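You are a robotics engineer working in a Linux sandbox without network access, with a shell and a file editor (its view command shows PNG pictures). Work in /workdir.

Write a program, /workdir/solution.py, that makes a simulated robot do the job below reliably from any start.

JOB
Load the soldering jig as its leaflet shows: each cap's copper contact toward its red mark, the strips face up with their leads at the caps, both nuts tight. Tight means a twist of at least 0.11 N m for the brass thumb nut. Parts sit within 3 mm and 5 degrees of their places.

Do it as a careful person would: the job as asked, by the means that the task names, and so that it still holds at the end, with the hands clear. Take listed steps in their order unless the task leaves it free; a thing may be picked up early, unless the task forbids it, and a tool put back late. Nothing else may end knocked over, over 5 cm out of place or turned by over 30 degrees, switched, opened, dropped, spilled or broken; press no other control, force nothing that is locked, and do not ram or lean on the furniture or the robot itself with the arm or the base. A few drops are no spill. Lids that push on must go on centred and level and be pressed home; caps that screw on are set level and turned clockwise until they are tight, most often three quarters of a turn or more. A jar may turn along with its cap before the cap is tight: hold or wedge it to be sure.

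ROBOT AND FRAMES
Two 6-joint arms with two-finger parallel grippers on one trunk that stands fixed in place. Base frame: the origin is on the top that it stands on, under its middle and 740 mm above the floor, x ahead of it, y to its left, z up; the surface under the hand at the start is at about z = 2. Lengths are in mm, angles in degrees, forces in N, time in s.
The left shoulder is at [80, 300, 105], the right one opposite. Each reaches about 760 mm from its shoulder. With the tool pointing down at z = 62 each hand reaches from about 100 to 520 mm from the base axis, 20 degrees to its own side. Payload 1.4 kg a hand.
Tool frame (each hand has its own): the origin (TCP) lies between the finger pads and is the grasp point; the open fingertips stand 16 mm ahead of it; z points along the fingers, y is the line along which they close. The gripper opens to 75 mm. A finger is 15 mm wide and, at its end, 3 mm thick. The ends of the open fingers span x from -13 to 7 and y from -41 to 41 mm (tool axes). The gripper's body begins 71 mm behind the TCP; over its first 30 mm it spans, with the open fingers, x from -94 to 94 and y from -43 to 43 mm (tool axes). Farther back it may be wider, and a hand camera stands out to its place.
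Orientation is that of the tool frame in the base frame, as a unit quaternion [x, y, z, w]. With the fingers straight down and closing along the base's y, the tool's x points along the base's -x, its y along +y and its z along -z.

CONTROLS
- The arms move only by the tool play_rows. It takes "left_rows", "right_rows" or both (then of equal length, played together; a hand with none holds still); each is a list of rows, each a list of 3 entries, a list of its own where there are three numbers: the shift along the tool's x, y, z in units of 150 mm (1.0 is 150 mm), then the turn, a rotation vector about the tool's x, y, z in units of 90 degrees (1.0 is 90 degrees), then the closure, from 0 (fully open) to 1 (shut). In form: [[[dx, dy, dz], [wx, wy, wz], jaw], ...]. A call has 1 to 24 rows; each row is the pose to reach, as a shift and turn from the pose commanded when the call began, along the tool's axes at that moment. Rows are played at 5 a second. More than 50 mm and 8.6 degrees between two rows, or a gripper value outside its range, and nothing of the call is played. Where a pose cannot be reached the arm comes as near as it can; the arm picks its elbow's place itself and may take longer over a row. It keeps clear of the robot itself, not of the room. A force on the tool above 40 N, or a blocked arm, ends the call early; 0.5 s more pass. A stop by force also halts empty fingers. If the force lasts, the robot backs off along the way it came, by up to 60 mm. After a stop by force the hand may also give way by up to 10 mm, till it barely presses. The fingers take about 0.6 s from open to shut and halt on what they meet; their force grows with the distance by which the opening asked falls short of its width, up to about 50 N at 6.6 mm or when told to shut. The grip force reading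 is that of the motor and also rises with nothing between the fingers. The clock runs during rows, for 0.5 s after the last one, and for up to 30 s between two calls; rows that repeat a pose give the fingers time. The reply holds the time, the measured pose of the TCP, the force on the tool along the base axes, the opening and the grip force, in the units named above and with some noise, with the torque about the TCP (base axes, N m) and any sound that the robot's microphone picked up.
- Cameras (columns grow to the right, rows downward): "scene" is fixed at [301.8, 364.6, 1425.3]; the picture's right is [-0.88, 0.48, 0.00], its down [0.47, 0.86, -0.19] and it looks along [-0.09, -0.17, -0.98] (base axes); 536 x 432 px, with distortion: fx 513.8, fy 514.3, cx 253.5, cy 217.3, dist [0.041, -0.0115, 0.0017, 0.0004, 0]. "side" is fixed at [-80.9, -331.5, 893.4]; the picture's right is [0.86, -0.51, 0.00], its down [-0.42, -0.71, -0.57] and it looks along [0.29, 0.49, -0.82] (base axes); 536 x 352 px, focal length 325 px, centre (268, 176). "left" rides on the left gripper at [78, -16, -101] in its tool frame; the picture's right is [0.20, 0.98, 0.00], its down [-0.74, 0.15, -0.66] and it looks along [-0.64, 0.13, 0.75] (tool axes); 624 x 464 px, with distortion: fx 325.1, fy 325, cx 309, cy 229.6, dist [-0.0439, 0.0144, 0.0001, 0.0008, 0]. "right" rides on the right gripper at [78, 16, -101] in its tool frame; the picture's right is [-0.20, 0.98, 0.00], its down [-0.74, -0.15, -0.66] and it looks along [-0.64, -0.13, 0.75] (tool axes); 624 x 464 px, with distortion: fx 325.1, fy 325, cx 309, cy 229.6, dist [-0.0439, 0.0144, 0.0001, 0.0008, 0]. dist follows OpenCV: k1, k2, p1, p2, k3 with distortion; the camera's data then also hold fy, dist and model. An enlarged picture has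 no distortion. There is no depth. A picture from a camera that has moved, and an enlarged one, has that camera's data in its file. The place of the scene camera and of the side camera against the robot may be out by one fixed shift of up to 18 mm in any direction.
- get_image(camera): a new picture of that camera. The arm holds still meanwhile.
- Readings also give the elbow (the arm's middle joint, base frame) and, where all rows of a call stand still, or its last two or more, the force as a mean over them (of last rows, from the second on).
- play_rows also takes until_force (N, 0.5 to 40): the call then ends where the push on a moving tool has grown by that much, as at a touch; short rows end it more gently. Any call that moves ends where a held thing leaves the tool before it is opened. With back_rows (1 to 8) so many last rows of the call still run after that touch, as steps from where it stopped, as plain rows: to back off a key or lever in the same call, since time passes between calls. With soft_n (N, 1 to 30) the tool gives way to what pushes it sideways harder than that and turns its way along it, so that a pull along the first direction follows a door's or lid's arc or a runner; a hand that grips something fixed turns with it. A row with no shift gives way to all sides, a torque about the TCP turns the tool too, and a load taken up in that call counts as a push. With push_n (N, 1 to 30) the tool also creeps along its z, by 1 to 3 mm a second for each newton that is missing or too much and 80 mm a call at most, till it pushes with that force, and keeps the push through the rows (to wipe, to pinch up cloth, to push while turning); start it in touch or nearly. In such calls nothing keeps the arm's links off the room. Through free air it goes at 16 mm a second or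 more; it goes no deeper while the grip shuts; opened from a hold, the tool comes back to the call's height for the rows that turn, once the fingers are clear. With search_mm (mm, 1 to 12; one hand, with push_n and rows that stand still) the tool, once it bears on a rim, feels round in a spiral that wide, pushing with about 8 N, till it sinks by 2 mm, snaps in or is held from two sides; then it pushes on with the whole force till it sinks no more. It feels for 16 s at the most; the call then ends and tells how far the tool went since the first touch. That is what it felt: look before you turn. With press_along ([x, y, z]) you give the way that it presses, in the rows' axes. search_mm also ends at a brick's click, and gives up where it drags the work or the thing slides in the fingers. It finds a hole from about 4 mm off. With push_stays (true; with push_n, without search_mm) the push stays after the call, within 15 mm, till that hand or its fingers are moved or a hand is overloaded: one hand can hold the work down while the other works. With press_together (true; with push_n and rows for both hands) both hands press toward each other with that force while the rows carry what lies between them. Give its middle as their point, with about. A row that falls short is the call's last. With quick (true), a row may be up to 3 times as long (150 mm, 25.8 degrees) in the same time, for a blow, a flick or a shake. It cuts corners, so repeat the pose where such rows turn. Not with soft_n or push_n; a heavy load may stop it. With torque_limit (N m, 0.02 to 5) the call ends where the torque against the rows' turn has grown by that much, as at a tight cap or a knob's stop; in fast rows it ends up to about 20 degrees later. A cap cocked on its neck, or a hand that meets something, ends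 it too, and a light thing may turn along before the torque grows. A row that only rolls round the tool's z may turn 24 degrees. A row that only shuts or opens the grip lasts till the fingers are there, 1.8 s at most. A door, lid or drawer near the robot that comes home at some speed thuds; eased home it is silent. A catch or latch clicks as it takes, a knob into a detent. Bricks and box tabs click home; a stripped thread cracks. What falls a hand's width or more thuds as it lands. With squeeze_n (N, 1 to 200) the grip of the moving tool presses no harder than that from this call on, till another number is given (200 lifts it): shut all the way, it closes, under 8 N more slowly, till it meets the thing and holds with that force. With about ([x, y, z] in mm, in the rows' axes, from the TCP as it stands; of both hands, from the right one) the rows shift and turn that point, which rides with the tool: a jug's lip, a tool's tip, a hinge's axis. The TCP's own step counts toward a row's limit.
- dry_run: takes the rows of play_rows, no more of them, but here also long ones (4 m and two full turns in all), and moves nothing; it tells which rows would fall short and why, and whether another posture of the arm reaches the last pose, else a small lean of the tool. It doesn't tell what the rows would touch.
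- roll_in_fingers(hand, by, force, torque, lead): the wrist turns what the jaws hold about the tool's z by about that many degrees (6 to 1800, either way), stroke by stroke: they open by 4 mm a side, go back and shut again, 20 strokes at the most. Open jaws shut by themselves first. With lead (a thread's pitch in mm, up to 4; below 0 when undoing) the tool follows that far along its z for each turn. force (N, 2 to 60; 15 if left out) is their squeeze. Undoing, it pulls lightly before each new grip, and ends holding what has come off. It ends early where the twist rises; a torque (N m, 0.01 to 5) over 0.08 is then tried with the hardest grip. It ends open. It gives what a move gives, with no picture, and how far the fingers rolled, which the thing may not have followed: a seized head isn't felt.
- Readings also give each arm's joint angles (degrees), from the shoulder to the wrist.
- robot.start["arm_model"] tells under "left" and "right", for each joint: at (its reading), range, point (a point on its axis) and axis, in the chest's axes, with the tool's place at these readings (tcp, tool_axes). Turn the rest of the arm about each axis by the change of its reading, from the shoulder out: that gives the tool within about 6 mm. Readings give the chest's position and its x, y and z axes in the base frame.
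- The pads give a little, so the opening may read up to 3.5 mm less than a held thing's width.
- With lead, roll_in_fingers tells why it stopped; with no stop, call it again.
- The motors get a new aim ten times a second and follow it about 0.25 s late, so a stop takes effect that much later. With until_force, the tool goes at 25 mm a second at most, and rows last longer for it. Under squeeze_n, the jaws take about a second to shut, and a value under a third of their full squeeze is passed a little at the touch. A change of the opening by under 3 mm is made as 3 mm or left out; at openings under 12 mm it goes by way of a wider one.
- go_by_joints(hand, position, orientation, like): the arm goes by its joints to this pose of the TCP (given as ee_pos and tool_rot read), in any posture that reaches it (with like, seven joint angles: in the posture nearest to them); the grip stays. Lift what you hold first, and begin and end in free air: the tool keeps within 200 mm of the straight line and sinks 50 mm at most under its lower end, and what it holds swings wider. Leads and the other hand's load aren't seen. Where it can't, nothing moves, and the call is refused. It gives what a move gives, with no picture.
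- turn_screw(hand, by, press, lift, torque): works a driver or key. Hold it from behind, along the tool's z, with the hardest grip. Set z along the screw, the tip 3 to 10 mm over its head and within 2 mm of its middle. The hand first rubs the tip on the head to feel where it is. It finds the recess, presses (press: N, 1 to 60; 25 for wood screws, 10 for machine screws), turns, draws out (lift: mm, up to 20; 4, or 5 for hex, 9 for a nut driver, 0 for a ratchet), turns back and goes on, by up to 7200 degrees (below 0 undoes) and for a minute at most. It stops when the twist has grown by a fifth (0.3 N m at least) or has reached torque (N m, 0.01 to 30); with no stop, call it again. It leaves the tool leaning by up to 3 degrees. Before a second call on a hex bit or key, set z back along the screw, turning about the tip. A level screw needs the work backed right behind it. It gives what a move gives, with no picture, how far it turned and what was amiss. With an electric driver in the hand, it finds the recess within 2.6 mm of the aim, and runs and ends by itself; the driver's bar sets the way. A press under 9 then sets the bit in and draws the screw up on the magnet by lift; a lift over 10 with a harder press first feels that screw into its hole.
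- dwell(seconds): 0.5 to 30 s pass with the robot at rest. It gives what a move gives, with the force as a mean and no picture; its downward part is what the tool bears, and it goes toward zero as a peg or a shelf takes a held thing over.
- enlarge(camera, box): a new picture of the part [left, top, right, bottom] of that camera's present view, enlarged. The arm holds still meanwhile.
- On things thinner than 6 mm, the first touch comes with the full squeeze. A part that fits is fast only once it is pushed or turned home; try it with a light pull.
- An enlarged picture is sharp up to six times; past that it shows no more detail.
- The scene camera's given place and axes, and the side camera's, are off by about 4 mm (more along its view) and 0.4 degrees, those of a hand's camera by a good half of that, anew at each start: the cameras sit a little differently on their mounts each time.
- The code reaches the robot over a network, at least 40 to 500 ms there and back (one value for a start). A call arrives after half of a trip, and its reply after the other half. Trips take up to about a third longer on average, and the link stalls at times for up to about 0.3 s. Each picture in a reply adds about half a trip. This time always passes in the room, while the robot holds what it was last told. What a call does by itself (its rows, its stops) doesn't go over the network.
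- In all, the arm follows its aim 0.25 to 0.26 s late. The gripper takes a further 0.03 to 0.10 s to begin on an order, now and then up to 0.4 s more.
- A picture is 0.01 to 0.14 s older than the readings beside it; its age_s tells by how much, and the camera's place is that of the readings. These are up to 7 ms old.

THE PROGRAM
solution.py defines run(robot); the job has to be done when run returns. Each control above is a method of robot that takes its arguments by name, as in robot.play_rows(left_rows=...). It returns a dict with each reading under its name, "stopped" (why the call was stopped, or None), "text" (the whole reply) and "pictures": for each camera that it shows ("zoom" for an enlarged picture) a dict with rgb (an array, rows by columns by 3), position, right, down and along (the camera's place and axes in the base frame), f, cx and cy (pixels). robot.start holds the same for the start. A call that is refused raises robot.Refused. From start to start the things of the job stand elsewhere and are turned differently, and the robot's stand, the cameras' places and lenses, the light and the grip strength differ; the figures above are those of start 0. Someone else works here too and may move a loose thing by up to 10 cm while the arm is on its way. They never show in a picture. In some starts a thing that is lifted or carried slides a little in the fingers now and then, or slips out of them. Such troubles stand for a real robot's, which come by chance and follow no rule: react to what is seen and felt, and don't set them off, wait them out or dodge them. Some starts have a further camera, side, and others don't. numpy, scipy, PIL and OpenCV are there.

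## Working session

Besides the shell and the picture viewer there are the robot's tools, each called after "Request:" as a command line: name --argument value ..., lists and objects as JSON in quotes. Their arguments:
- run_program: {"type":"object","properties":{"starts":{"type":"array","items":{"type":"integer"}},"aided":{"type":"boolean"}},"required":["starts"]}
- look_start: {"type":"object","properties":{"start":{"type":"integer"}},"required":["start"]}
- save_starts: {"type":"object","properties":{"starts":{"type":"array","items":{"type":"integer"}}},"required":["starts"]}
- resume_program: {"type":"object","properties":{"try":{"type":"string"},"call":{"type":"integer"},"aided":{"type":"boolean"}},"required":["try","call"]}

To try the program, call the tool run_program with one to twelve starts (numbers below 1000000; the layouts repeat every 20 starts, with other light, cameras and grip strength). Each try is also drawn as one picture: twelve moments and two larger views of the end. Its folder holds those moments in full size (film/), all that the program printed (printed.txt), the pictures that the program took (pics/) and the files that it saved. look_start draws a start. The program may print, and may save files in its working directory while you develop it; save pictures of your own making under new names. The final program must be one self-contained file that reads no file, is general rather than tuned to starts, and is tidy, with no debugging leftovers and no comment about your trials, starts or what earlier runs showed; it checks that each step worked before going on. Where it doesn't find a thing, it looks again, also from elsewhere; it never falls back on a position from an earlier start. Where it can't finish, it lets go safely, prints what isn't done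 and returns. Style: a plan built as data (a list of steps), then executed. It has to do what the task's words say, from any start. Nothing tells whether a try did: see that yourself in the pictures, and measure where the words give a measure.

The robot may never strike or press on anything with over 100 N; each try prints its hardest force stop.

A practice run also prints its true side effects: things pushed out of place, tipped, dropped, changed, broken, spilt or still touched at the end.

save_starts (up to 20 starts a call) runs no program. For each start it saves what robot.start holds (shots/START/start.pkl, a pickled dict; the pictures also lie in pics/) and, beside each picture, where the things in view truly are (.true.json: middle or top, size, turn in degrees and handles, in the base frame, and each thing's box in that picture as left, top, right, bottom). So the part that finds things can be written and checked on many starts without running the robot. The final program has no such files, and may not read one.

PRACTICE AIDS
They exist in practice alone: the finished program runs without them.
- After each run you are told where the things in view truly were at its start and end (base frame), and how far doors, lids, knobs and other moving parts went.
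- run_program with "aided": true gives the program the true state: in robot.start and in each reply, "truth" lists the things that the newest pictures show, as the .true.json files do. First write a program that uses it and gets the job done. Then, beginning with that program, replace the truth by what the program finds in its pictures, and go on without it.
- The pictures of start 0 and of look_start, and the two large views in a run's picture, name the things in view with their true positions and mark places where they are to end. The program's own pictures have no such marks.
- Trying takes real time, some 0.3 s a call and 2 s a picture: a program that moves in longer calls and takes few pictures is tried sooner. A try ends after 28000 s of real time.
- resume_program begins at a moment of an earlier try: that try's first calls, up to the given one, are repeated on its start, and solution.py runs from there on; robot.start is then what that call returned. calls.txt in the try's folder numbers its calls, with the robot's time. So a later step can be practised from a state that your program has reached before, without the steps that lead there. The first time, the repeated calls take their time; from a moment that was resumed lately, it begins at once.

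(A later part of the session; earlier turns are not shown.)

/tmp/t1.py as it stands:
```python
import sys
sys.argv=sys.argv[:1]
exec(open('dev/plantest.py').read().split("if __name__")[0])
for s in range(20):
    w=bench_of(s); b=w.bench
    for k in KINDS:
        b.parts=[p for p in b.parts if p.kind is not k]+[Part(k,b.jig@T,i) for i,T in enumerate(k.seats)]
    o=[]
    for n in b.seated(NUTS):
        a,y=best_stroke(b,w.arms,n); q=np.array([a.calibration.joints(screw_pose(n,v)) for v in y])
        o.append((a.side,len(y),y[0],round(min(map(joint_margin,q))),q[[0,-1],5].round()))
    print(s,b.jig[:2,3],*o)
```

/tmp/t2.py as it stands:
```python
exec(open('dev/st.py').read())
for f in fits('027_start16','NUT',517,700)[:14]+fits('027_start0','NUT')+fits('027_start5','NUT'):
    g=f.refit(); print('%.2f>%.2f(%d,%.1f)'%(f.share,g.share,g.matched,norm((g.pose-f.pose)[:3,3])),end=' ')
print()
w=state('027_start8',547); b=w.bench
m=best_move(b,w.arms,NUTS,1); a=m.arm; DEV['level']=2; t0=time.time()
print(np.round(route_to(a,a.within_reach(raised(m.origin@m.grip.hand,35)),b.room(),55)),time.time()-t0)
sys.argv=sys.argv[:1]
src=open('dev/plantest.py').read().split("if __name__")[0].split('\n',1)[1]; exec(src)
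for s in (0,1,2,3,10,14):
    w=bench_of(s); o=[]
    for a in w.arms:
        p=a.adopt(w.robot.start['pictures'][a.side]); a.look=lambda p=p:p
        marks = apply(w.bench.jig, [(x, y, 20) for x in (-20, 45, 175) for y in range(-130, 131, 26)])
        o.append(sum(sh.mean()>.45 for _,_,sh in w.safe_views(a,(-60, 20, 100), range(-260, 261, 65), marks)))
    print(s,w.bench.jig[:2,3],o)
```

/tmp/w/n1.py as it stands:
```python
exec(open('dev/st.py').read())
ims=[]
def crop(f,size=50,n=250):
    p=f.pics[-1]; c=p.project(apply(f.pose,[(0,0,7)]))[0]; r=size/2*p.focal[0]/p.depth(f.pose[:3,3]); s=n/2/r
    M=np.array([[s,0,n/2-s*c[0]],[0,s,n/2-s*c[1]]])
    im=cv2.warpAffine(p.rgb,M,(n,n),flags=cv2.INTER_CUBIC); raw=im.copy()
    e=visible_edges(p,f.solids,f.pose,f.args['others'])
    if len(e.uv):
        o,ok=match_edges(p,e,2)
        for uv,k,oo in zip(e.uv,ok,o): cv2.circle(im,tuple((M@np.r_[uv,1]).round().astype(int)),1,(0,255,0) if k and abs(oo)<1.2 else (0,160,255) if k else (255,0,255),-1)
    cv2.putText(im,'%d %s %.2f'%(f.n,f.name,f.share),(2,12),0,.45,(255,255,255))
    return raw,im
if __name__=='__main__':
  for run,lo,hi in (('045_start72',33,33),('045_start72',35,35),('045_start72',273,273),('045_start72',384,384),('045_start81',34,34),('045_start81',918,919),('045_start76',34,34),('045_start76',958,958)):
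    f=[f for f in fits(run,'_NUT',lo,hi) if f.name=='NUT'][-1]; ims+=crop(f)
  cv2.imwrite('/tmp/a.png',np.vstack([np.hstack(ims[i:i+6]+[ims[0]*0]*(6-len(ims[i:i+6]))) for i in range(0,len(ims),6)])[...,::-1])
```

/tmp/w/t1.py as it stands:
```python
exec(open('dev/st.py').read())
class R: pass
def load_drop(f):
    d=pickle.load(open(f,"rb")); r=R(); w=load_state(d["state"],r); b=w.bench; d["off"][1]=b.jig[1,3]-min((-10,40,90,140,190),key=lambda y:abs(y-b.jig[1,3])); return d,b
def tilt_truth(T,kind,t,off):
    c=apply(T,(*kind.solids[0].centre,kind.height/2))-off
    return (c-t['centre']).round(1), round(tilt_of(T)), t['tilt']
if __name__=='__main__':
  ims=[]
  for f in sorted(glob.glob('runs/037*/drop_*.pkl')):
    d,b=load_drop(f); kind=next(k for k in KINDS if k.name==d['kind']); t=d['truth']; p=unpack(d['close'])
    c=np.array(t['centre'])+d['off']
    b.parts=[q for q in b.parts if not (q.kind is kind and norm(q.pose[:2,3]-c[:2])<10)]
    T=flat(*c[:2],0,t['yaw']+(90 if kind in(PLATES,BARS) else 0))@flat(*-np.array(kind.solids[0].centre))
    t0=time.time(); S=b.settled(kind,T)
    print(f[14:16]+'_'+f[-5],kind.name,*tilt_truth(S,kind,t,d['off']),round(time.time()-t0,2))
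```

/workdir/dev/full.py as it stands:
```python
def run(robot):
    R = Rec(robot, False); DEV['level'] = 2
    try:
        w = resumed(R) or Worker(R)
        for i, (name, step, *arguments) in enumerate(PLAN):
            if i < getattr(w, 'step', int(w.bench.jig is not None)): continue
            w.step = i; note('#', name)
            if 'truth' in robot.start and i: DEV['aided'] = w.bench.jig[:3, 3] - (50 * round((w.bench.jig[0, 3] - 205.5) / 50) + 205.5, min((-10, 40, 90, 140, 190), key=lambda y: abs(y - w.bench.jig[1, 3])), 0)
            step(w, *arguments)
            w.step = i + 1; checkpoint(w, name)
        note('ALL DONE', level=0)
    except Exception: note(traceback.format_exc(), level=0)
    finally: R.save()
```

```bash
cd /workdir; cat src/7_skills.py
```

```text
# ------------------------------------------------------------------------------ skills

HAND_SPREAD = np.repeat((3, .6), 3)         # of a calibrated hand about its expected pose
HELD_SPREAD = (4, .4, 2, 1, 4, 1)           # of a part in the fingers, in the hand's axes
SWAY = np.array([.5, 1, 1, 0, -1, -1, -.5, 0])
NUDGES = ((0, 0), (0, 0), (.9, 0), (-.9, 0), (0, .9), (0, -.9))     # for each try at a seat
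ASIDE, BEHIND = (105, 200), (140, 330)      # behind the bench an arm hides nothing from above
SNUG, TIGHT = .1, .2                        # N m on a nut; the job asks for 0.11


class Worker:
    """The two arms at the bench. One works at a time while the other is parked."""

    def __init__(self, robot):
        self.robot, self.bench = robot, Bench(robot)
        self.arms = [Arm(robot, side) for side in SIDES]
        self.parked = set()

    # ---- getting about

    def swing_out(self, arm, *places):
        """Draw the arm in and swing it out to its own side, through places (azimuth, radius)."""
        arm.set_out()
        drawn_in = hand_at_rest(arm.side, np.clip(arm.joints[0], -45, 45), 200, 130)
        route = [] if abs(arm.joints[0]) > 90 else [arm.calibration.joints(drawn_in)]
        if route and self.bench.leaflet is not None:
            route = route_to(arm, drawn_in, self.bench.room(), round(arm.width))
        rests = [hand_at_rest(arm.side, azimuth * SIDES[arm.side], radius, 130) for azimuth, radius in places]
        arm.follow(route + [joints_for(arm.side, T) for T in rests], rest=1)

    def park(self, arm):
        if arm not in self.parked:
            self.swing_out(arm, ASIDE, BEHIND)
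            arm.forget_aim()
            self.parked.add(arm)

    def park_all(self):
        for arm in self.arms:
            self.park(arm)

    def travel(self, arm, hand, move=None, **options):
        """Park the other arm and go to a pose."""
        self.park(next(other for other in self.arms if other is not arm))
        self.go(arm, hand, move, **options)

    def go(self, arm, hand, move=None, **options):
        """Go to a pose by a clear route; with a move, its part is in the fingers."""
        if arm in self.parked:
            self.parked.remove(arm)
            self.swing_out(arm, ASIDE)
        arm.set_out()
        room, load = self.bench.room(move and move.part), move and (move.part.kind, move.hold)
        arm.follow(route_to(arm, hand, room, round(arm.width), load, **options))

    def withdraw(self):
        """Let go, lift and park whichever hand is at work."""
        for arm in self.arms:
            if arm not in self.parked:
                with contextlib.suppress(Trouble):
                    arm.set_opening(min(arm.width + 10, FULL_OPENING))
                    arm.lift(30)
                self.park(arm)

    # ---- looking about

    def safe_views(self, arm, xs, ys, marks):
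        """Hand poses high over the mat, with their joints and the marks that each one shows."""
        room, picture = self.bench.room(), arm.look()
        for x, y, yaw, pitch in itertools.product(xs, ys, range(-150, 181, 30), (-15, 15)):
            hand = self.bench.jig @ hand_pose((x, y, 115), yaw, pitch)
            joints, picture.pose = arm.calibration.joints(hand), hand @ arm.mount
            if joint_margin(joints) > 5 and room.gap(arm_cloud(arm, joints, FULL_OPENING)) > 30:
                yield hand, joints, picture.shows(marks) & (norm(marks - picture.eye, axis=1) < 380)

    def sight_jig(self, arm, picture, calibrated=True):
        """Correct the hand's pose, and with it the picture's, by where the jig shows."""
        hand, jig, (solids, others) = arm.hand, self.bench.jig, self.bench.landmarks()
        find = functools.partial(locate, [picture], solids, others=others, pivot=hand)
        fit = find(jig, HAND_SPREAD, reaches=NEAR) if calibrated else Fit(jig)
        if not fit.good(.58, 140):
            if calibrated:
                fit = find(jig, 2 * HAND_SPREAD, search=12, reaches=FAR)
            else:
                widely = dict(spread=6 * HAND_SPREAD, search=30, turns=(-6, -2, 2, 6), reaches=FAR)
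                fit = max((find(jig @ flat(y=y), **widely) for y in range(-45, 46, 15)), key=Fit.score)
                fit = best_lane([picture], solids, fit, 6 * HAND_SPREAD, others, hand)
            if not fit.good(.65, 300):
                note("    jig NOT seen", (jig @ inv(fit.pose) @ hand - hand)[:3, 3], turn_of(jig @ inv(fit.pose)), fit.share, fit.matched)  #DBG
                return
        note("    jig seen", (jig @ inv(fit.pose) @ hand - hand)[:3, 3], turn_of(jig @ inv(fit.pose)), fit.share, fit.matched)  #DBG
        arm.calibration.learn(arm.joints, jig @ inv(fit.pose) @ hand)
        picture.pose = arm.hand @ arm.mount

    def calibrate(self, arm):
        """Sight the jig in postures that differ as much as they can."""
        marks = apply(self.bench.jig, [(x, y, 20) for x in (-20, 45, 175) for y in range(-130, 131, 26)])
        views = [(hand, joints * (2, 1, 1, 1, 1, .6)) for hand, joints, shown
                 in self.safe_views(arm, (-60, 20, 100), range(-260, 261, 65), marks) if shown.mean() > .45]
        note("    views", len(views))  #DBG
        sightings, used = arm.calibration.sightings, []
        while views and len(used) < 12 and len(sightings) < 5:
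            middle = np.mean([posture for _, posture in views], 0)
            novelty = [min((norm(posture - other) for other in used), default=-norm(posture - middle))
                       for _, posture in views]
            hand, posture = views.pop(int(np.argmax(novelty)))
            used.append(posture)
            with contextlib.suppress(NoWay):
                self.travel(arm, hand, heights=(115, 140))
                self.sight_jig(arm, arm.look(), calibrated=False)
        if len(sightings) < 4:
            raise Trouble(f"the {arm.side} camera could not make out the jig")

    def take_stock(self, kinds=()):
        """Check the seats of these kinds, and look afresh for all parts that are not in theirs."""
        self.park_all()
        self.bench.inspect(kinds)
        self.bench.survey([kind for kind in KINDS if self.bench.free_seats(kind)])

    def search(self, kind):
        """Look for missing parts with the hands' cameras, first where the scene camera is blind."""
        bench = self.bench
        marks = apply(bench.jig, grid(*(range(*ends, 30) for ends in bench.AREA), [10]))
        eye = bench.overview.eye
        blind = first_hits([(LEAFLET, bench.leaflet)], eye, marks - eye)[1] < 1
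        worth = np.where(blind | ~bench.overview.shows(marks), 5., 1)
        views = [(arm, hand, shown) for arm in self.arms for hand, _, shown
                 in self.safe_views(arm, range(-60, 341, 80), range(-450, 451, 100), marks)]
        for _ in range(12):
            arm, hand, shown = max(views, key=lambda view: worth @ view[2])
            worth[shown] /= 20
            with contextlib.suppress(NoWay):
                arm.set_opening(FULL_OPENING)
                self.travel(arm, hand, heights=(115, 140))
                picture = arm.look()
                bench.spot(kind, [picture], functools.partial(arm.look_closer, picture))
            if bench.loose(kind) or not bench.missing(kind):
                return
        raise Trouble(f"a {kind.name} was not found")

    # ---- taking

    def views(self, arm, picture, part):
        """The pictures from the hand that measure a part best."""
        if part.kind.family in (PLATES, BARS):
            return [picture]
        middle = apply(arm.hand, (15, 0, 0)) if part.kind is STRIPS else part.pose[:3, 3]
        close = arm.look_closer(picture, middle + [(x, y, 0) for x in span(42) for y in span(42)])
        return [picture, close] if part.kind is STRIPS else [close]

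    def look_at(self, arm, part, roughly):
        """Measure a lying part with the hand's camera.

        The bar's ends, and a nut on its rim, are made out only by the scene camera.
        """
        if part.kind is NUTS_ON_RIM:
            return
        kind, picture, others = part.kind, arm.look(), self.bench.bodies(part)
        pictures = [picture] if roughly else self.views(arm, picture, part)
        search, turns = (20, (-6, 0, 6)) if roughly else (4, (0,))
        for spread in (LEVEL_SPREAD, LEANING_SPREAD) if kind.lies_level(part.pose) else (LEANING_SPREAD,):
            fit = measure(pictures, part, spread, others, search, turns)
            if kind.family is PLATES and roughly:
                fit = best_lane(pictures, kind.solids, fit, spread, others)
            if fit.good():
                break
        change = inv(part.pose) @ fit.pose
        note("    looked", kind.name, change[:3, 3], turn_of(change), fit.share, fit.matched)  #DBG
        if kind is BARS:
            fit.pose = fit.pose @ flat(y=-change[1, 3])
        if not fit.good() or (abs(change[0, 3]) > 6 if kind is BARS else norm(change[:2, 3]) > 25):
            raise Trouble(f"the {kind.name} is not where it was")
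        if kind.alike == ANY_YAW:
            fit.pose = fit.pose @ flat(yaw=-yaw_of(change))
        part.pose = levelled(fit.pose) if spread is LEVEL_SPREAD else fit.pose

    def fetch(self, move):
        """Take a part and lift it."""
        arm, grip, part, kind = move.arm, move.grip, move.part, move.part.kind
        part.pose, room = move.origin, self.bench.room(part)

        def over(height):
            return arm.within_reach(raised(part.pose @ grip.hand, kind.height - grip.hand[2, 3] + height))

        near = arm.calibration.joints(over(12))
        arm.set_opening(max([grip.opening] + [opening for opening in (40, 55, FULL_OPENING)
                                              if room.gap(arm_cloud(arm, near, opening)) > 5]))
        self.travel(arm, over(25))
        self.look_at(arm, part, roughly=True)
        change = inv(move.origin) @ part.pose
        if norm(change[:2, 3]) > 6 or abs(yaw_of(change)) > 10:
            if strain(arm, part.pose @ grip.hand, grip.opening, room) == np.inf:
                raise Trouble(f"the {kind.name} lies otherwise than it did")
            self.travel(arm, over(25))
        arm.line(over(12))
        self.look_at(arm, part, roughly=False)
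        grasp = part.pose @ grip.hand
        arm.set_opening(grip.opening)
        arm.settle(over(6), 1.5)
        arm.line(grasp, step=4)
        note("    at grasp", (inv(grasp) @ arm.hand)[:3, 3], turn_of(inv(grasp) @ arm.hand), arm.force)  #DBG
        short = (arm.hand - grasp)[2, 3]
        if short > 2 and arm.force[2] < 7:
            arm.line(raised(grasp, 1 - short))
        if (arm.hand - grasp)[2, 3] > 3:
            raise Trouble(f"the fingers met something beside the {kind.name}")
        arm.set_opening(0, kind.squeeze)
        note("    gripped", arm.width, arm.reply[f"{arm.side}_finger_force"], (inv(grasp) @ arm.hand)[:3, 3], turn_of(inv(grasp) @ arm.hand))  #DBG
        move.check_grip()
        move.hold = inv(arm.hand) @ part.pose
        move.hold[1, 3] = inv(grip.hand)[1, 3]
        engaged = any(kind.overlap(part.pose, self.bench.jig @ T) for T in kind.seats)
        part.seat = None
        arm.lift(15 + kind.entry * engaged, 5)
        move.check_grip()

    # ---- placing

    def look_held(self, move):
        """Measure the hand against the jig, and the part in the hand."""
        arm, part, others = move.arm, move.part, self.bench.bodies(move.part)
        move.check_grip()
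        picture = arm.look()
        part.pose = arm.hand @ move.hold
        self.sight_jig(arm, picture)
        hand = arm.hand
        part.pose = hand @ move.hold
        pictures = self.views(arm, picture, part)
        if part.kind is BARS:
            above = self.bench.scene(apply(part.pose, BARS.corners(15)))
            part.pose = part.pose @ flat(y=shift_of_holes(above, part.pose))
            above.cover(arm_cloud(arm, arm.joints, round(arm.width)))
            pictures.append(above)
        fit = measure(pictures, part, HELD_SPREAD, others, 0 if part.kind is BARS else 4, pivot=hand)
        note("    held", (inv(hand) @ fit.pose @ inv(move.hold))[:3, 3], turn_of(inv(hand) @ fit.pose @ inv(move.hold)), fit.share, fit.matched)  #DBG
        if not fit.good(.25 if part.kind is NUTS else .35, part.kind.edges):
            raise Trouble(f"the {part.kind.name} is not in the fingers as it was taken")
        part.pose, move.hold = fit.pose, inv(hand) @ fit.pose

    def line_up(self, move, place):
        """Bring the held part to a pose in free air, by sight."""
        move.arm.line(move.hand_at(raised(place, 1.5)))
        self.look_held(move)
        move.arm.settle(move.hand_at(place), 1.2, move.part.kind.reach / 2)

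    def feel_rim(self, move, place):
        """Touch the part down at a known height, which settles how far it is from the camera."""
        arm, kind = move.arm, move.part.kind
        self.line_up(move, raised(place, 3))
        hand = arm.touch_down(13)
        if hand is None:
            raise Trouble("the jig was not felt where it was seen")
        seen, eye = hand @ move.hold, (hand @ arm.mount)[:3, 3]
        nearest = np.clip(apply(inv(seen), eye)[0], *span(np.ptp(footprint(kind.solids)) / 2))
        ray = apply(seen, (nearest, 0, 0)) - eye
        felt = pose(ray * (place - seen)[2, 3] / ray[2]) @ seen
        note("    rim", (seen - place)[:3, 3], turn_of(inv(place) @ seen), arm.force)  #DBG
        move.hold = inv(hand) @ (levelled(felt) if kind is STRIPS else felt)

    def enter_recess(self, move, goal):
        """Set the part in tipped, slide its low edge to the wall and lay it level."""
        arm, kind = move.arm, move.part.kind
        _, lead, angle = best_tip(arm, kind, move.goal, move.grip, self.bench.room(move.part))
        along, tilt = np.cross(UP, lead), functools.partial(tipped, kind, goal, lead)
        self.feel_rim(move, pose(kind.entry * UP - 3.5 * lead) @ goal)
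        arm.settle(move.hand_at(tilt(angle, 1.8, 4)), 1.2, kind.reach / 2)
        steps = [(tilt(angle, 1.8, above), 0 * UP) for above in (2.7, 1.3, 0)]
        if kind is STRIPS:
            # Toward the caps first: the other way, a lead could drop behind a cap and drag it round.
            steps += [(tilt(angle, 1.8), -push * goal[:3, 0] - 2 * UP) for push in 3.5 * SWAY]
        steps += [(tilt(angle), push * lead - 1.5 * UP) for push in (0, 1, 2, 3, 3)]
        steps += [(tilt(angle * t), 3 * lead - 2 * UP) for t in np.linspace(1, 0, 7)]
        steps += [(goal, push * way - 2.5 * UP) for way in (along, lead) for push in 2 * SWAY]
        arm.press([(move.hand_at(T), force) for T, force in steps + [(goal, -4 * UP)]], rest=3)
        off = inv(goal) @ arm.unloaded_hand @ move.hold
        note("    entered", lead, angle, off[:3, 3], turn_of(off), arm.force, dev_truth(kind, goal))  #DBG
        return off[2, 3] < .1

    def enter_pins(self, move, goal):
        """Lower the part over its pins or studs, swaying it if it lands on top of them."""
        arm, kind = move.arm, move.part.kind
        self.line_up(move, raised(goal, kind.entry + 3))
        hand = arm.touch_down(10, 1.5)
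        if hand is not None:
            note("    blocked", (inv(goal) @ hand @ move.hold)[:3, 3], arm.force, dev_truth(kind, goal))  #DBG
            arm.press([(hand, push * way - 2.5 * UP) for way in np.eye(3)[:2] for push in 2 * SWAY])
            if arm.touch_down(5, 1.5) is not None:
                return False
        self.look_held(move)
        off = inv(goal) @ move.part.pose
        note("    engaged", off[:3, 3], turn_of(off), arm.force, dev_truth(kind, goal))  #DBG
        if off[2, 3] > kind.entry - 3.5 or tilt_of(off) > 1.3 + 40 / kind.reach:
            return False
        arm.line(raised(arm.hand, min(0, 3 - off[2, 3])), step=3)
        hand = arm.touch_down(9)
        note("    landed", None if hand is None else (inv(goal) @ hand @ move.hold)[:3, 3], arm.force, dev_truth(kind, goal))  #DBG
        height = -np.inf if hand is None else (hand @ move.hold - goal)[2, 3]
        if kind is NUTS and height < -5:
            move.part.kind = UPTURNED_NUTS
            raise Trouble("the nut finds no thread, so it is upside down")
        return height < 3

    def seat(self, move):
        arm, kind = move.arm, move.part.kind
        self.travel(arm, move.hand_at(raised(move.goal, kind.entry + 14)), move)
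        enter = self.enter_recess if kind.tip else self.enter_pins
        for nudge in NUDGES:
            if enter(move, flat(*nudge) @ move.goal):
                move.part.seat = move.seat
                return self.let_go(move, move.goal)
            arm.lift((move.goal - arm.hand @ move.hold)[2, 3] + kind.entry + 6, 3)
        raise Trouble(f"the {kind.name} did not go into its place")

    def hand_over(self, move):
        """Hold an upturned part out sideways for the other hand, which takes it from the far side."""
        giver, part = move.arm, move.part
        _, meeting, onward = best_handover(self.bench, self.arms, giver, part.kind, move.grip)
        receiver, catch = onward.arm, onward.grip
        self.travel(giver, move.hand_at(meeting), move)
        giver.settle(move.hand_at(meeting), 2)
        move.check_grip()
        part.pose, grasp = meeting, onward.origin @ catch.hand
        receiver.set_opening(catch.opening)
        self.go(receiver, grasp @ flat(z=-60))
        receiver.settle(grasp @ flat(z=-25), 2)
        receiver.line(grasp, step=4)
        dev_look(self, "before catch", part.kind, meeting)  #DBG
        receiver.set_opening(0, part.kind.squeeze)
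        note("    caught", receiver.width, (inv(grasp) @ receiver.hand)[:3, 3], receiver.force, giver.force)  #DBG
        leaver, grip = (giver, move.grip) if catch.holds(receiver) else (receiver, catch)
        leaver.set_opening(grip.opening)
        leaver.line(leaver.hand @ flat(z=-60))
        if leaver is receiver:
            raise Trouble(f"the {receiver.side} hand missed the {part.kind.name}")
        part.kind, part.pose = part.kind.becomes, onward.origin
        move.arm, move.grip, move.hold = receiver, catch, inv(catch.hand)
        move.origin = move.goal = onward.goal

    def set_down(self, move, place):
        self.travel(move.arm, move.hand_at(raised(place, 16)), move)
        move.check_grip()
        move.arm.settle(move.hand_at(raised(place, 7)), 2)
        move.arm.touch_down(14, 1.5, 2 if tilt_of(place) > 45 else 5)     # a push would roll it back
        self.let_go(move, place)

    def let_go(self, move, place):
        move.part.pose, move.hold = place, None
        move.arm.set_opening(move.grip.opening)
        move.arm.lift(move.part.kind.height - move.grip.hand[2, 3] + 12)

    def back_out(self, move):
        """After a mishap: put back what is still held, and take the hand away."""
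        if move.hold is not None and move.arm.width > 2:
            try:
                move.arm.lift(15 + move.part.kind.entry)
                self.set_down(move, move.origin)
            except Trouble:
                if move.hold is not None and move.arm.width > 2:
                    move.arm.touch_down(90, 3)
        if move.hold is not None:
            self.bench.parts.remove(move.part)
        self.withdraw()

    # ---- turning

    def reach_into_jig(self, arm, hand, opening):
        """Put open fingers around a part that is in its seat."""
        arm.set_opening(opening)
        self.travel(arm, raised(hand, 22))
        self.sight_jig(arm, arm.look())
        arm.settle(raised(hand, 12), 1.5)
        arm.line(hand, step=4)

    def turn_back(self, cap, yaw):
        """Turn a cap in its pocket from this yaw to its proper one."""
        seen = cap.pose @ flat(yaw=yaw)
        arm, grip = best_turn(self.bench, self.arms, cap, seen)
        self.reach_into_jig(arm, seen @ grip.hand, grip.opening)
        arm.set_opening(0, 12)
        if not grip.holds(arm):
            raise Trouble("the fingers missed the cap")
        arm.line(cap.pose @ grip.hand)
        arm.set_opening(grip.opening)
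        arm.lift(22)

    def stroke(self, arm, nut, yaws, squeeze, twist):
        """Turn the nut through the yaws and go back open.

        Gives the angle at which the nut withstood the twist, or infinity if it never did.
        """
        def route(yaws):
            return [arm.calibration.joints(screw_pose(nut, yaw)) for yaw in yaws]

        arm.set_opening(0, squeeze)
        if not NUTS.grips[0].holds(arm):
            raise Trouble("the fingers missed the nut")
        start, withstood = yaw_of(arm.hand), False
        before = arm.torque[2]  #DBG
        try:
            arm.follow(route(yaws[1:]), rest=1, torque_limit=twist)
        except Stopped:
            withstood = "torque" in (arm.reply["stopped"] or "")
            if not withstood:
                raise
        turned = (start - yaw_of(arm.hand) + 90) % 360 - 90
        note("    stroke", twist, turned, withstood, (arm.hand - screw_pose(nut, 0))[:3, 3], arm.width, arm.force, before, arm.torque[2], nut.pose[2, 3], dev_truth(NUTS, nut.pose))  #DBG
        nut.pose[2, 3] = max(BAR_TOP, nut.pose[2, 3] - THREAD_LEAD * turned / 360)
        arm.set_opening(SCREW_OPENING)
        arm.restore_aim()
        arm.follow(route(np.linspace(yaws[0] - turned, yaws[0], int(abs(turned) / 7) + 2)))
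        return turned if withstood else np.inf
```

```bash
cd /workdir; cat src/8_run.py; cat build.py; cat /tmp/w/r1.py /tmp/w/r2.py /tmp/w/t2.py
```

```text
# ------------------------------------------------------------------------------- steps

TRIES = 40      # carries at the most in one step


def get_ready(worker):
    """Find the jig, the leaflet and the parts, and calibrate both arms."""
    for arm in worker.arms:
        worker.swing_out(arm, ASIDE)
        arm.find_fingertips()
        worker.park(arm)
    worker.bench.find_jig()
    worker.bench.find_leaflet()
    worker.take_stock()
    for arm in worker.arms[::-1]:
        worker.calibrate(arm)


def carry(worker, move):
    """Make a move; whether it went as planned."""
    kind = move.part.kind
    note("move", kind.name, move.seat, move.arm.side, move.cost, apply(inv(worker.bench.jig), move.origin[:3, 3]), tilt_of(move.origin), "to", apply(inv(worker.bench.jig), move.goal[:3, 3]), move.grip.width, move.grip.hand[2, :2])  #DBG
    try:
        worker.fetch(move)
        if move.seat is not None:
            worker.seat(move)
        elif tilt_of(move.goal) < 45:
            worker.set_down(move, move.goal)
        elif kind.catches:
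            worker.hand_over(move)
            worker.set_down(move, move.goal)
        else:
            worker.set_down(move, move.goal)
            move.part.kind, move.part.pose = kind.becomes, move.goal @ inv(kind.roll)
        return True
    except (Trouble, worker.robot.Refused) as trouble:
        print(f"Trying again: {trouble}")
        note("TROUBLE", kind.name, trouble, level=0)  #DBG
        worker.back_out(move)
        return False


def load(worker, *kinds):
    """Fill every seat of these kinds, each of which lies on those before it."""
    bench, failures, planned, stuck = worker.bench, [], False, 0
    for _ in range(TRIES):
        if not planned:
            worker.take_stock(kinds)
        kind = next((kind for kind in kinds if bench.free_seats(kind)), None)
        if kind is None:
            return
        covering = bench.on_jig(kinds[kinds.index(kind) + 1:])[-1:]
        if not covering and not bench.loose(kind):
            worker.search(kind)
        odd = covering or [part for part in bench.loose(kind) if part.kind.becomes]
        bench.berth = 0 if stuck else BERTH
        move = best_move(bench, worker.arms, odd[0].kind if odd else kind, failures, covering)
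        stuck = 0 if move else stuck + 1
        if stuck > 3:
            raise Trouble(f"no {kind.name} can be brought to its place")
        done = move and carry(worker, move)
        bench.berth = BERTH
        if move and not done:
            failures.append(move)
        planned = done and not odd and bench.loose(kind)
        checkpoint(worker, kind.name)  #DBG
    raise Trouble("too many tries failed")


def straighten_caps(worker):
    """Turn back any cap that the leads of its strip have dragged round."""
    for cap in worker.bench.seated(CAPS):
        for tries_left in (3, 2, 1, 0):
            worker.park_all()
            yaw = yaw_of(inv(cap.pose) @ worker.bench.sight_seated(cap)[1].pose)
            if abs(yaw) < CAP_PLAY:
                break
            if not tries_left:
                raise Trouble("a cap stays turned")
            note("TROUBLE cap turned", yaw, level=0)  #DBG
            try:
                worker.turn_back(cap, yaw)
            except (Trouble, worker.robot.Refused) as trouble:
                print(f"Trying again: {trouble}")
                worker.withdraw()


def run_near(worker, arm, nut, yaws):
    """Turn the nut to just above the bar, which would tip if one end were pressed alone."""
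    for _ in range(int(3500 / np.ptp(yaws))):
        remaining = (nut.pose[2, 3] - BAR_TOP - .4) * 360 / THREAD_LEAD
        if remaining < 15:
            return
        worker.stroke(arm, nut, yaws[yaws[0] - yaws < remaining], 20, SNUG)
    raise Trouble("a nut does not turn freely")


def run_down(worker, arm, nut, yaws):
    """Turn the nut until it bears on the bar."""
    for _ in range(int(3500 / np.ptp(yaws))):
        if worker.stroke(arm, nut, yaws, 20, SNUG) < np.inf and nut.pose[2, 3] < BAR_TOP + 1.5:
            return
    raise Trouble("a nut does not come down on the bar")


def tighten(worker, arm, nut, yaws):
    """Turn slowly with the hardest grip, until the nut withstands the twist at once or thrice in a row."""
    withstood = 0
    for attempt in range(16):
        turned = worker.stroke(arm, nut, yaws[0] - .8 * np.arange(22), 200, TIGHT)
        withstood = withstood + 1 if turned < np.inf else 0
        if turned < 4 or withstood == 3:
            return
        if attempt % 4 == 3 and not withstood:
            run_down(worker, arm, nut, yaws)
    raise Trouble("a nut does not get tight")


def screw(worker, seat, *stages):
    """Take hold of a nut on its stud and go through the stages, anew if the hand is disturbed."""
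    nut = next(part for part in worker.bench.seated(NUTS) if part.seat == seat)
    for tries_left in (2, 1, 0):
        try:
            arm, yaws = best_stroke(worker.bench, worker.arms, nut)
            worker.reach_into_jig(arm, screw_pose(nut, yaws[0]), SCREW_OPENING)
            for stage in stages:
                stage(worker, arm, nut, yaws)
            return arm.lift(22)
        except (Trouble, worker.robot.Refused) as trouble:
            note("TROUBLE nut", trouble, level=0)  #DBG
            if not tries_left:
                raise
            print(f"Trying again: {trouble}")
            worker.withdraw()


def check_all(worker):
    worker.park_all()
    worker.bench.inspect(KINDS)
    for kind in KINDS:
        if worker.bench.free_seats(kind):
            raise Trouble(f"a {kind.name} is not seen in its place")


PLAN = [
    ("find the parts and calibrate", get_ready),
    ("set the caps in their pockets", load, CAPS),
    ("lay the keeper plate on its pins", load, CAPS, PLATES),
    ("lay the strips in their slots", load, STRIPS),
    ("see that the caps still face their marks", straighten_caps),
    ("lay the pressure bar on its studs", load, STRIPS, BARS),
    ("put the nuts on the studs", load, STRIPS, BARS, NUTS),
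    ("run the left nut down close to the bar", screw, 0, run_near),
    ("run the right nut down onto the bar", screw, 1, run_down),
    ("run the left nut down and tighten it", screw, 0, run_down, tighten),
    ("tighten the right nut", screw, 1, tighten),
    ("try the left nut again", screw, 0, tighten),
    ("draw the hands back and check the loaded jig", check_all),
]


def run(robot):
    worker = Worker(robot)
    for done, (name, step, *arguments) in enumerate(PLAN):
        try:
            step(worker, *arguments)
        except (Trouble, robot.Refused) as trouble:
            print(f"Stopped: {trouble}. Not done:", "; ".join(entry[0] for entry in PLAN[done:]))
            with contextlib.suppress(Trouble, robot.Refused):
                worker.withdraw()
            return
        print("Done:", name)
"""build.py [experiment.py] [state_NNN.pkl] -> dev build;  build.py final -> tidy build"""
import glob,sys,re,base64,zlib
src=''.join(open(f).read() for f in sorted(glob.glob('/workdir/src/[0-9]_*.py')))
if sys.argv[1:]==['final']:
    src=''.join(l for l in src.splitlines(True) if not l.rstrip().endswith('#DBG')).rstrip()+'\n'
else:
    src+='\n'+open('/workdir/dev/hooks.py').read()+'\n'+''.join(open(f).read() for f in sys.argv[1:] if f.endswith('.py'))
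    for f in sys.argv[1:]:
        if f.endswith('.pkl'):
            src+='\nSTATE.append((%d, %r))\n'%(int(re.findall(r'\d+',f)[-1]),base64.b64encode(zlib.compress(open(f,'rb').read())))
compile(src,'solution.py','exec'); open('/workdir/solution.py','w').write(src); print(len(src.splitlines()),'lines')
exec(open('dev/st.py').read())
def picdata(f):
    d=json.load(open(f[:-3]+'json')); d['rgb']=cv2.imread(f)[...,::-1].copy(); return d
class Fake:
    def __init__(s,run):
        s.fs=sorted(glob.glob(f'runs/{run}/pics/*.png'),key=lambda f:int(f.split('/')[-1].split('_')[0])); s.i=[i for i,f in enumerate(s.fs) if 'scene' in f][-1]
    def seek(s,n): s.i=next(i for i,f in enumerate(s.fs) if int(f.split('/')[-1].split('_')[0])>=n)
    def nxt(s): s.i+=1; s.last=s.fs[s.i-1]; return picdata(s.last)
    def get_image(s,camera): return dict(pictures={camera:s.nxt()})
    def enlarge(s,camera,box): return dict(pictures=dict(zoom=s.nxt()))
def bench_of(run):
    r=Fake(run); b=Bench(r); b.find_jig(); b.find_leaflet()
    for k in (CAPS,PLATES,STRIPS,BARS): b.parts+=[Part(k,b.jig@T,i) for i,T in enumerate(k.seats)]
    return r,b
if __name__=='__main__':
    exec(open('/tmp/w/n1.py').read().split("if __name__")[0].split('\n',1)[1])
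    ims=[]
    for run,n,seat,z in (('044_start72',796,0,THREAD_TOP),('044_start81',0,0,BAR_TOP),('044_start81',0,1,BAR_TOP)):
        r,b=bench_of(run)
        ns=[n] if 0 else range(790,806) if n else [int(f.split('/')[-1].split('_')[0]) for f in r.fs[-2:]]
        for n in ns:
            r.seek(n); p=Picture(picdata(r.fs[r.i])); p.pose=b.camera_error@p.pose
            part=Part(NUTS,raised(b.jig@NUTS.seats[seat],z-THREAD_TOP),seat)
            if norm(p.project(part.pose[:3,3])-p.size/2)>25: continue
            print(run,n,seat); b.parts.append(part); ok=b.in_seat(part); b.parts.pop(); print(ok)
            ps,eo,fit=DEV['last']; ims.append(overlay(ps[0],eo,fit,1.4))
    mont(ims,2)
exec(open('/tmp/w/r1.py').read().split("if __name__")[0])
r,b=bench_of('044_start72'); b.parts.append(Part(NUTS,b.jig@NUTS.seats[0],0)); b.rack=b.jig@flat(68,-316)
r.seek(797); DEV['level']=2
try: b.survey([NUTS])
except Exception as e: print(repr(e))
print([(p.kind.name,apply(inv(b.jig),p.pose[:3,3])) for p in b.loose(NUTS)])
exec(open('/tmp/w/t1.py').read().split("if __name__")[0])
DEV['level']=int(sys.argv[1]); ims=[]
for f in sorted(glob.glob('runs/037*/drop_*.pkl')):
    tag=f[14:16]+'_'+f[-5]
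    d,b=load_drop(f); kind=next(k for k in KINDS if k.name==d['kind']); t=d['truth']; p=unpack(d['close'])
    if len(sys.argv)>2 and tag not in sys.argv[2:] and kind.name.split()[-1] not in sys.argv[2:]: continue
    c=np.array(t['centre'])+d['off']
    b.parts=[q for q in b.parts if not (q.kind is kind and norm(q.pose[:2,3]-c[:2])<10)]
    tiles=[unpack(x) for x in d['tiles']]
    top = next(s.z[1] for s in kind.solids if s.colour == kind.colour)
    view = TopView(tiles, b.jig, b.AREA, MAT_TOP + top, 3 if kind.reach > 100 else 2)
    found=view.find(kind.solids,(kind.colour,),kind.turns,len(kind.seats)+4)
    sc,T=min(found,key=lambda s:norm(s[1][:2,3]-c[:2]))
    t0=time.time(); r=b.confirmed(kind,T,lambda pts:p)
    print(tag,kind.name,'score %.2f'%sc,(T[:2,3]-c[:2]).round(), [(q.kind.name,*tilt_truth(q.pose,q.kind,t,d['off'])) for q in r] or ('NONE',t['tilt']),round(time.time()-t0,1))
    if r: 
        q=r[0]; ims.append(overlay(p,lambda p,T:visible_edges(p,q.kind.solids,T,b.bodies()),Fit(q.pose),1))
    else: ims.append(p.rgb)
    cv2.putText(ims[-1],tag,(5,50),0,1.2,(255,255,0),2)
mont(ims,7 if len(ims)>12 else 4,w=228 if len(ims)>12 else 400)
```

```bash
cd /workdir; export OPENBLAS_NUM_THREADS=1; cat dev/st.py; cat dev/hooks.py | head -150; python3 build.py dev/full.py; timeout 280 python3 /tmp/w/r1.py 2>&1 | tail -30
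```

```text
exec(open('dev/load.py').read())
def state(run,n=None):
    d=f'/workdir/runs/{run}'
    class R: pass
    r=R(); r.start=pickle.load(open(d+'/log.pkl','rb'))[0][2]
    f=sorted(glob.glob(d+'/state_*.pkl'))[-1] if n is None else d+'/state_%03d.pkl'%n
    return load_state(open(f,'rb').read(),r)
def logof(run): return pickle.load(open(f'/workdir/runs/{run}'+'/log.pkl','rb'))
class F:
    """A saved fit."""
    def __init__(s,f):
        ps,s.args,s.pose,s.share=pickle.load(open(f,'rb')); s.f=f; s.name=f[:-4].split('/')[-1].split('_',3)[-1]; ex=s.args.pop('extra',[]); s.solids=globals()[s.name]+[Solid(**d) for d in ex] if ex else globals()[s.name]; s.pics=[]; s.n=int(f.split('/')[-1].split('_')[1])
        s.args['others']=[(globals()[n],T) for n,T in s.args['others']]
        for d in ps:
            p=Picture.__new__(Picture); p.__dict__.update(d); p.rgb=cv2.imdecode(d['rgb'],1); p.hidden=cv2.imdecode(d['hidden'],0)
            p.log=np.log(cv2.GaussianBlur(p.rgb.astype(np.float32),(0,0),.6)+12); s.pics.append(p)
    def refit(s,solids=None,pics=None,**k): return locate(pics or s.pics,solids or s.solids,**dict(s.args,**k))
    def show(s,T=None,solids=None,sc=1.5): return [overlay(p,lambda p,T:visible_edges(p,solids or s.solids,T,s.args['others']),Fit(s.pose if T is None else T),sc) for p in s.pics]
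def fits(run,kind='',lo=0,hi=1e9): return [F(f) for f in sorted(glob.glob(f'/workdir/runs/{run}/fit_*{kind}.pkl'),key=lambda f:int(f.split('/')[-1].split('_')[2])) if lo<=int(f.split('/')[-1].split('_')[1])<=hi]
def unpack(d):
    p=Picture.__new__(Picture); p.__dict__.update(d); p.rgb=cv2.imdecode(d['rgb'],1); p.hidden=cv2.imdecode(d['hidden'],0)
    p.log=np.log(cv2.GaussianBlur(p.rgb.astype(np.float32),(0,0),.6)+12); return p
def saved_pic(f):
    d=json.load(open(f[:-3]+'json')); d['rgb']=cv2.imread(f)[...,::-1].copy(); return Picture(d)
np.set_printoptions(precision=2, suppress=True, linewidth=170)
import pickle, time, os
DEV = dict(level=1, n=0, fits=True, robot=None, t0=time.time(), out='.')
def note(*a, level=1):
    if level <= DEV['level']:
        r = DEV['robot']
        a = [('[%d %4.0f]' % (r.n, time.time() - DEV['t0']) if r else ''), *[round(float(x), 2) if isinstance(x, float) else x for x in a]]
        if r:
            with open('notes.txt', 'a') as f: print(*a, file=f)
        if not r or level == 0: print(*a, flush=True)
def overlay(picture, edges_of, fit, s=1.5):
    gain = min(2., 110 / picture.rgb.mean())
    im = cv2.resize(np.clip(picture.rgb * gain, 0, 255).astype(np.uint8), None, fx=s, fy=s, interpolation=cv2.INTER_CUBIC)
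    e = edges_of(picture, fit.pose)
    if len(e.uv):
        o, f = match_edges(picture, e, 2)
        for uv, ok in zip(e.uv, f & (abs(o) < 1.2)):
            cv2.circle(im, tuple(((uv + .5) * s - .5).round().astype(int)), 1, (0, 255, 0) if ok else (255, 0, 255), -1)
    return im
def name_of(solids): return 'JIG' if solids[0] is JIG[0] else next((k for k, v in globals().items() if v is solids and k.isupper()), 'X')
def dev_fit(pictures, edges_of, fit, solids, args):
    DEV['last'] = (pictures, edges_of, fit)
    if DEV['fits']:
        DEV['n'] += 1
        ps = [dict({k: v for k, v in p.__dict__.items() if k not in ('rgb', 'log', 'hidden')}, rgb=cv2.imencode('.jpg', p.rgb, [1, 97])[1], hidden=cv2.imencode('.png', p.hidden)[1]) for p in pictures]
        args = dict(args, others=[(name_of(o), T) for o, T in args['others']], extra=[s.__dict__ for s in solids[len(JIG):]] if solids[0] is JIG[0] else [])
        pickle.dump((ps, args, fit.pose, fit.share), open('fit_%03d_%03d_%s.pkl' % (DEV['robot'].n, DEV['n'], name_of(solids)), 'wb'))
class Rec:
    """Counts calls and keeps the replies."""
    def __init__(s, robot, keep=True):
        s.r, s.start, s.Refused, s.n, s.keep = robot, robot.start, robot.Refused, 0, keep
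        s.log = [('start', {}, robot.start)]; DEV['robot'] = s
    def __getattr__(s, name):
        def f(**k):
            r = getattr(s.r, name)(**k); s.n += 1
            s.log.append((name, k, r if s.keep else {a: b for a, b in r.items() if a != 'pictures'}))
            return r
        return f
    def save(s): pickle.dump(s.log, open('log.pkl', 'wb')); pickle.dump(TRACE, open('trace.pkl', 'wb'))
import io, base64, zlib, traceback
def _named():
    d = {}
    for i, k in enumerate((*KINDS, NUTS_ON_RIM, UPTURNED_NUTS, UPTURNED_CAPS, UPTURNED_PLATES)):
        d['kind', i] = k
        for j, g in enumerate((*k.grips, *k.catches)): d['grip', i, j] = g
    for c in (Worker, Bench, Arm, Calibration, Part, Picture, Move): d['class', c.__name__] = c
    return d
def dump_state(w):
    ids = {id(v): k for k, v in _named().items()}; ids[id(w.robot)] = ('robot',)
    class P(pickle.Pickler):
        def persistent_id(s, o): return ids.get(id(o))
    keep = [a.reply for a in w.arms]; ov = w.bench.overview
    for a in w.arms: a.reply = {k: v for k, v in a.reply.items() if k != 'pictures'}
    w.bench.overview = None
    small = None if ov is None else {k: v for k, v in ov.__dict__.items() if k not in ('rgb', 'log', 'hidden')}
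    ft = w.bench.first_tiles; w.bench.first_tiles = ft and [pack(p) for p in ft]
    f = io.BytesIO(); P(f).dump((w, small)); w.bench.overview = ov; w.bench.first_tiles = ft
    for a, r in zip(w.arms, keep): a.reply = r
    return f.getvalue()
def load_state(data, robot):
    named = _named(); named['robot',] = robot
    class U(pickle.Unpickler):
        def persistent_load(s, k): return named[k]
    w, small = U(io.BytesIO(data)).load()
    ft = getattr(w.bench, 'first_tiles', None); w.bench.first_tiles = ft and [unpack(d) for d in ft]
    for a in w.arms:
        if not hasattr(a, 'target'): a.target = a.joints; a.bias = np.zeros(6)
        a.idle = 0.
    if small: w.bench.overview = Picture.__new__(Picture); w.bench.overview.__dict__.update(small, hidden=np.zeros(small["size"][::-1], np.uint8))
    return w
def checkpoint(w, tag=''):
    n = w.robot.n
    open('state_%03d.pkl' % n, 'wb').write(dump_state(w)); note('== checkpoint', n, tag)
STATE = []
def resumed(R):
    if not STATE: return None
    ws = [(n, load_state(zlib.decompress(base64.b64decode(b)), R)) for n, b in STATE]
    now = R.dwell(seconds=.5)['time']
    n, w = min(ws, key=lambda nw: abs(max(a.reply['time'] for a in nw[1].arms) - now + 2)); R.n = n + 1
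    return w
def truth(word, near=None):
    """Things of the newest reply that has a truth."""
    for l in DEV['robot'].log[::-1]:
        if 'truth' in l[2]:
            t = l[2]['truth']; t = t['things'] if isinstance(t, dict) else t
            t = [x for x in t if word in x['name']]
            if near is not None: t = sorted(t, key=lambda x: norm(np.array(x['centre'][:2]) - near[:2]))[:1]
            return [(x['centre'], x['yaw'], x['tilt'], x['foot_top_z']) for x in t]

TRACE = []
def dev_trace(a, options):
    TRACE.append(dict(n=DEV['robot'].n, side=a.side, aim=joints_for(a.side, a.aim), q=a.joints, bias=a.bias.copy(), trail=a.trail.copy(), opt=options,
                      F=np.array(a.reply[a.side + '_contact_force']), M=np.array(a.reply[a.side + '_wrist_torque'])))
def extras(r): return {k: v for k, v in r.items() if v is not None and not k.startswith(('left_', 'right_', 'chest')) and k not in ('text', 'pictures', 'truth', 'time')}

def dev_truth(kind, T):
    if 'aided' not in DEV: return ''
    return truth(kind.family.name.split()[-1], T[:3, 3] - DEV['aided'])
def dev_look(w, tag, kind, T):
    w.bench.scene(apply(T, kind.corners(90)))
    note('    ', tag, T[:3, 3] - DEV.get('aided', 0), dev_truth(kind, T))

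def pack(p): return dict({k: v for k, v in p.__dict__.items() if k not in ('rgb', 'log', 'hidden')}, rgb=cv2.imencode('.jpg', p.rgb, [1, 92])[1], hidden=cv2.imencode('.png', p.hidden)[1])
def unpack(d):
    p = Picture.__new__(Picture); p.__dict__.update(d); p.rgb = cv2.imdecode(d['rgb'], 1); p.hidden = cv2.imdecode(d['hidden'], 0)
    p.log = np.log(cv2.GaussianBlur(p.rgb.astype(np.float32), (0, 0), .6) + 12); return p
2358 lines
 jig [251.56 100.35   7.1 ] [-0.06 -0.01  0.02] 0.88
 leaflet [287.  24.] 0.02 0.87
044_start72 796 0
   inspected nut 0 [ 0.23 -0.27 -0.  ] 0.0 0.83
True
 jig [255.33   4.5   10.79] [-0.03 -0.04 -0.21] 0.82
 leaflet [287.   8.] -0.21 0.87
044_start81 956 0
   inspected nut 0 [ 0.22 -0.31  0.  ] -0.0 0.57
True
 jig [255.33   4.5   10.79] [-0.03 -0.04 -0.21] 0.82
 leaflet [287.   8.] -0.21 0.87
044_start81 957 1
   inspected nut 1 [ 0.36 -0.63 -0.01] -0.0 0.71
True
```

```bash
cd /workdir; export OPENBLAS_NUM_THREADS=1; timeout 280 python3 /tmp/w/r2.py 2>&1 | tail -40
```

```text
 jig [251.56 100.35   7.1 ] [-0.06 -0.01  0.02] 0.88
 leaflet [287.  24.] 0.02 0.87
   spotted nut 0.79 53 [ 58.33 135.45  59.12] 0.21 0.0 
       brass 213 0.99
       collar 0.03 0.05
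   spotted nut 0.0 0 [46. -0.  0.] 0.02 0.0 
   spotted upturned nut 0.0 0 [46. -0.  0.] -179.98 0.0 
   spotted nut 0.0 0 [ 46. -52.   0.] 0.02 0.0 
   spotted upturned nut 0.0 0 [ 46. -52.   0.] -179.98 0.0 
   inspected nut 1 [0. 0. 0.] -0.0 0.0
   spotted nut 0.0 0 [  46. -126.    0.] 0.02 0.0 
   spotted upturned nut 0.0 0 [  46. -126.    0.] -179.98 0.0 
   spotted nut 0.0 0 [ 46. 104.   0.] 0.02 0.0 
   spotted upturned nut 0.0 0 [ 46. 104.   0.] -179.98 0.0 
   spotted nut 0.0 0 [ 218. -274.    2.] 0.02 0.0 
   spotted upturned nut 0.0 0 [ 218. -274.    2.] -179.98 0.0 
   spotted nut 0.45 17 [44.7  45.2  36.35] -0.24 44.41 
       brass 161 0.02
   spotted upturned nut 0.0 0 [46. 50.  0.] -179.98 0.0 
   spotted nut 0.33 13 [ 44.36 -15.27  36.14] 0.63 40.93 
   spotted upturned nut 0.0 0 [ 46. -26.   0.] -179.98 0.0 
   spotted nut 0.0 0 [  46. -106.    0.] 0.02 0.0 
   spotted upturned nut 0.0 0 [  46. -106.    0.] -179.98 0.0 
   inspected nut 1 [ 5.01  6.09 -0.04] 4.0 0.38
       brass 69 0.06
   spotted nut on its rim 0.65 13 [  60.19 -122.51   14.04] 6.25 0.0 
   spotted nut on its rim 0.0 0 [ 50.  -48.   40.6] -23.98 0.0 
   spotted nut on its rim 0.0 0 [ 52.  -26.   40.6] -23.98 0.0 
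   spotted nut on its rim 0.28 9 [ 35.25 -80.    27.06] -1.71 0.0 
   spotted nut on its rim 0.21 7 [26.03 -7.46 27.1 ] -7.76 0.0 
   spotted nut on its rim 0.0 0 [ 50.  -94.   40.6] -23.98 0.0 
   spotted nut on its rim 0.0 0 [ 52.  108.   40.6] -23.98 0.0 
   spotted nut on its rim 0.0 0 [52.  44.  40.6] -23.98 0.0 
   spotted nut on its rim 0.56 10 [41.38 86.32 26.93] 0.28 0.0 
[]
```

```bash
cd /workdir; export OPENBLAS_NUM_THREADS=1; timeout 500 python3 /tmp/w/t2.py 0 nut 2>&1 | tail -40
```

```text
40_5 nut score 0.36 [ -4. -63.] ('NONE', 90) 0.3
40_6 nut score 0.42 [-193.  -37.] ('NONE', 90) 0.2
41_5 nut score 0.39 [ 1. -0.] [('upturned nut', array([ 0.5, -0.6,  0.5]), 0, 174)] 0.3
43_5 nut score 0.53 [-0.  0.] [('nut', array([-0.9, -0.2,  1.5]), 0, 11)] 0.2
43_6 nut score 0.30 [ 1. -0.] [('upturned nut', array([-0.1, -0.3, -0.4]), 0, 180)] 0.3
44_6 nut score 0.51 [ 6. -0.] [('nut', array([ 0.1, -0. , -0.5]), 0, 0)] 0.2
47_5 nut score 0.24 [ 197. -262.] ('NONE', 90) 0.2
47_6 nut score 0.61 [0. 1.] [('upturned nut', array([-0.3,  0.4, -0.5]), 0, 180)] 0.3
```

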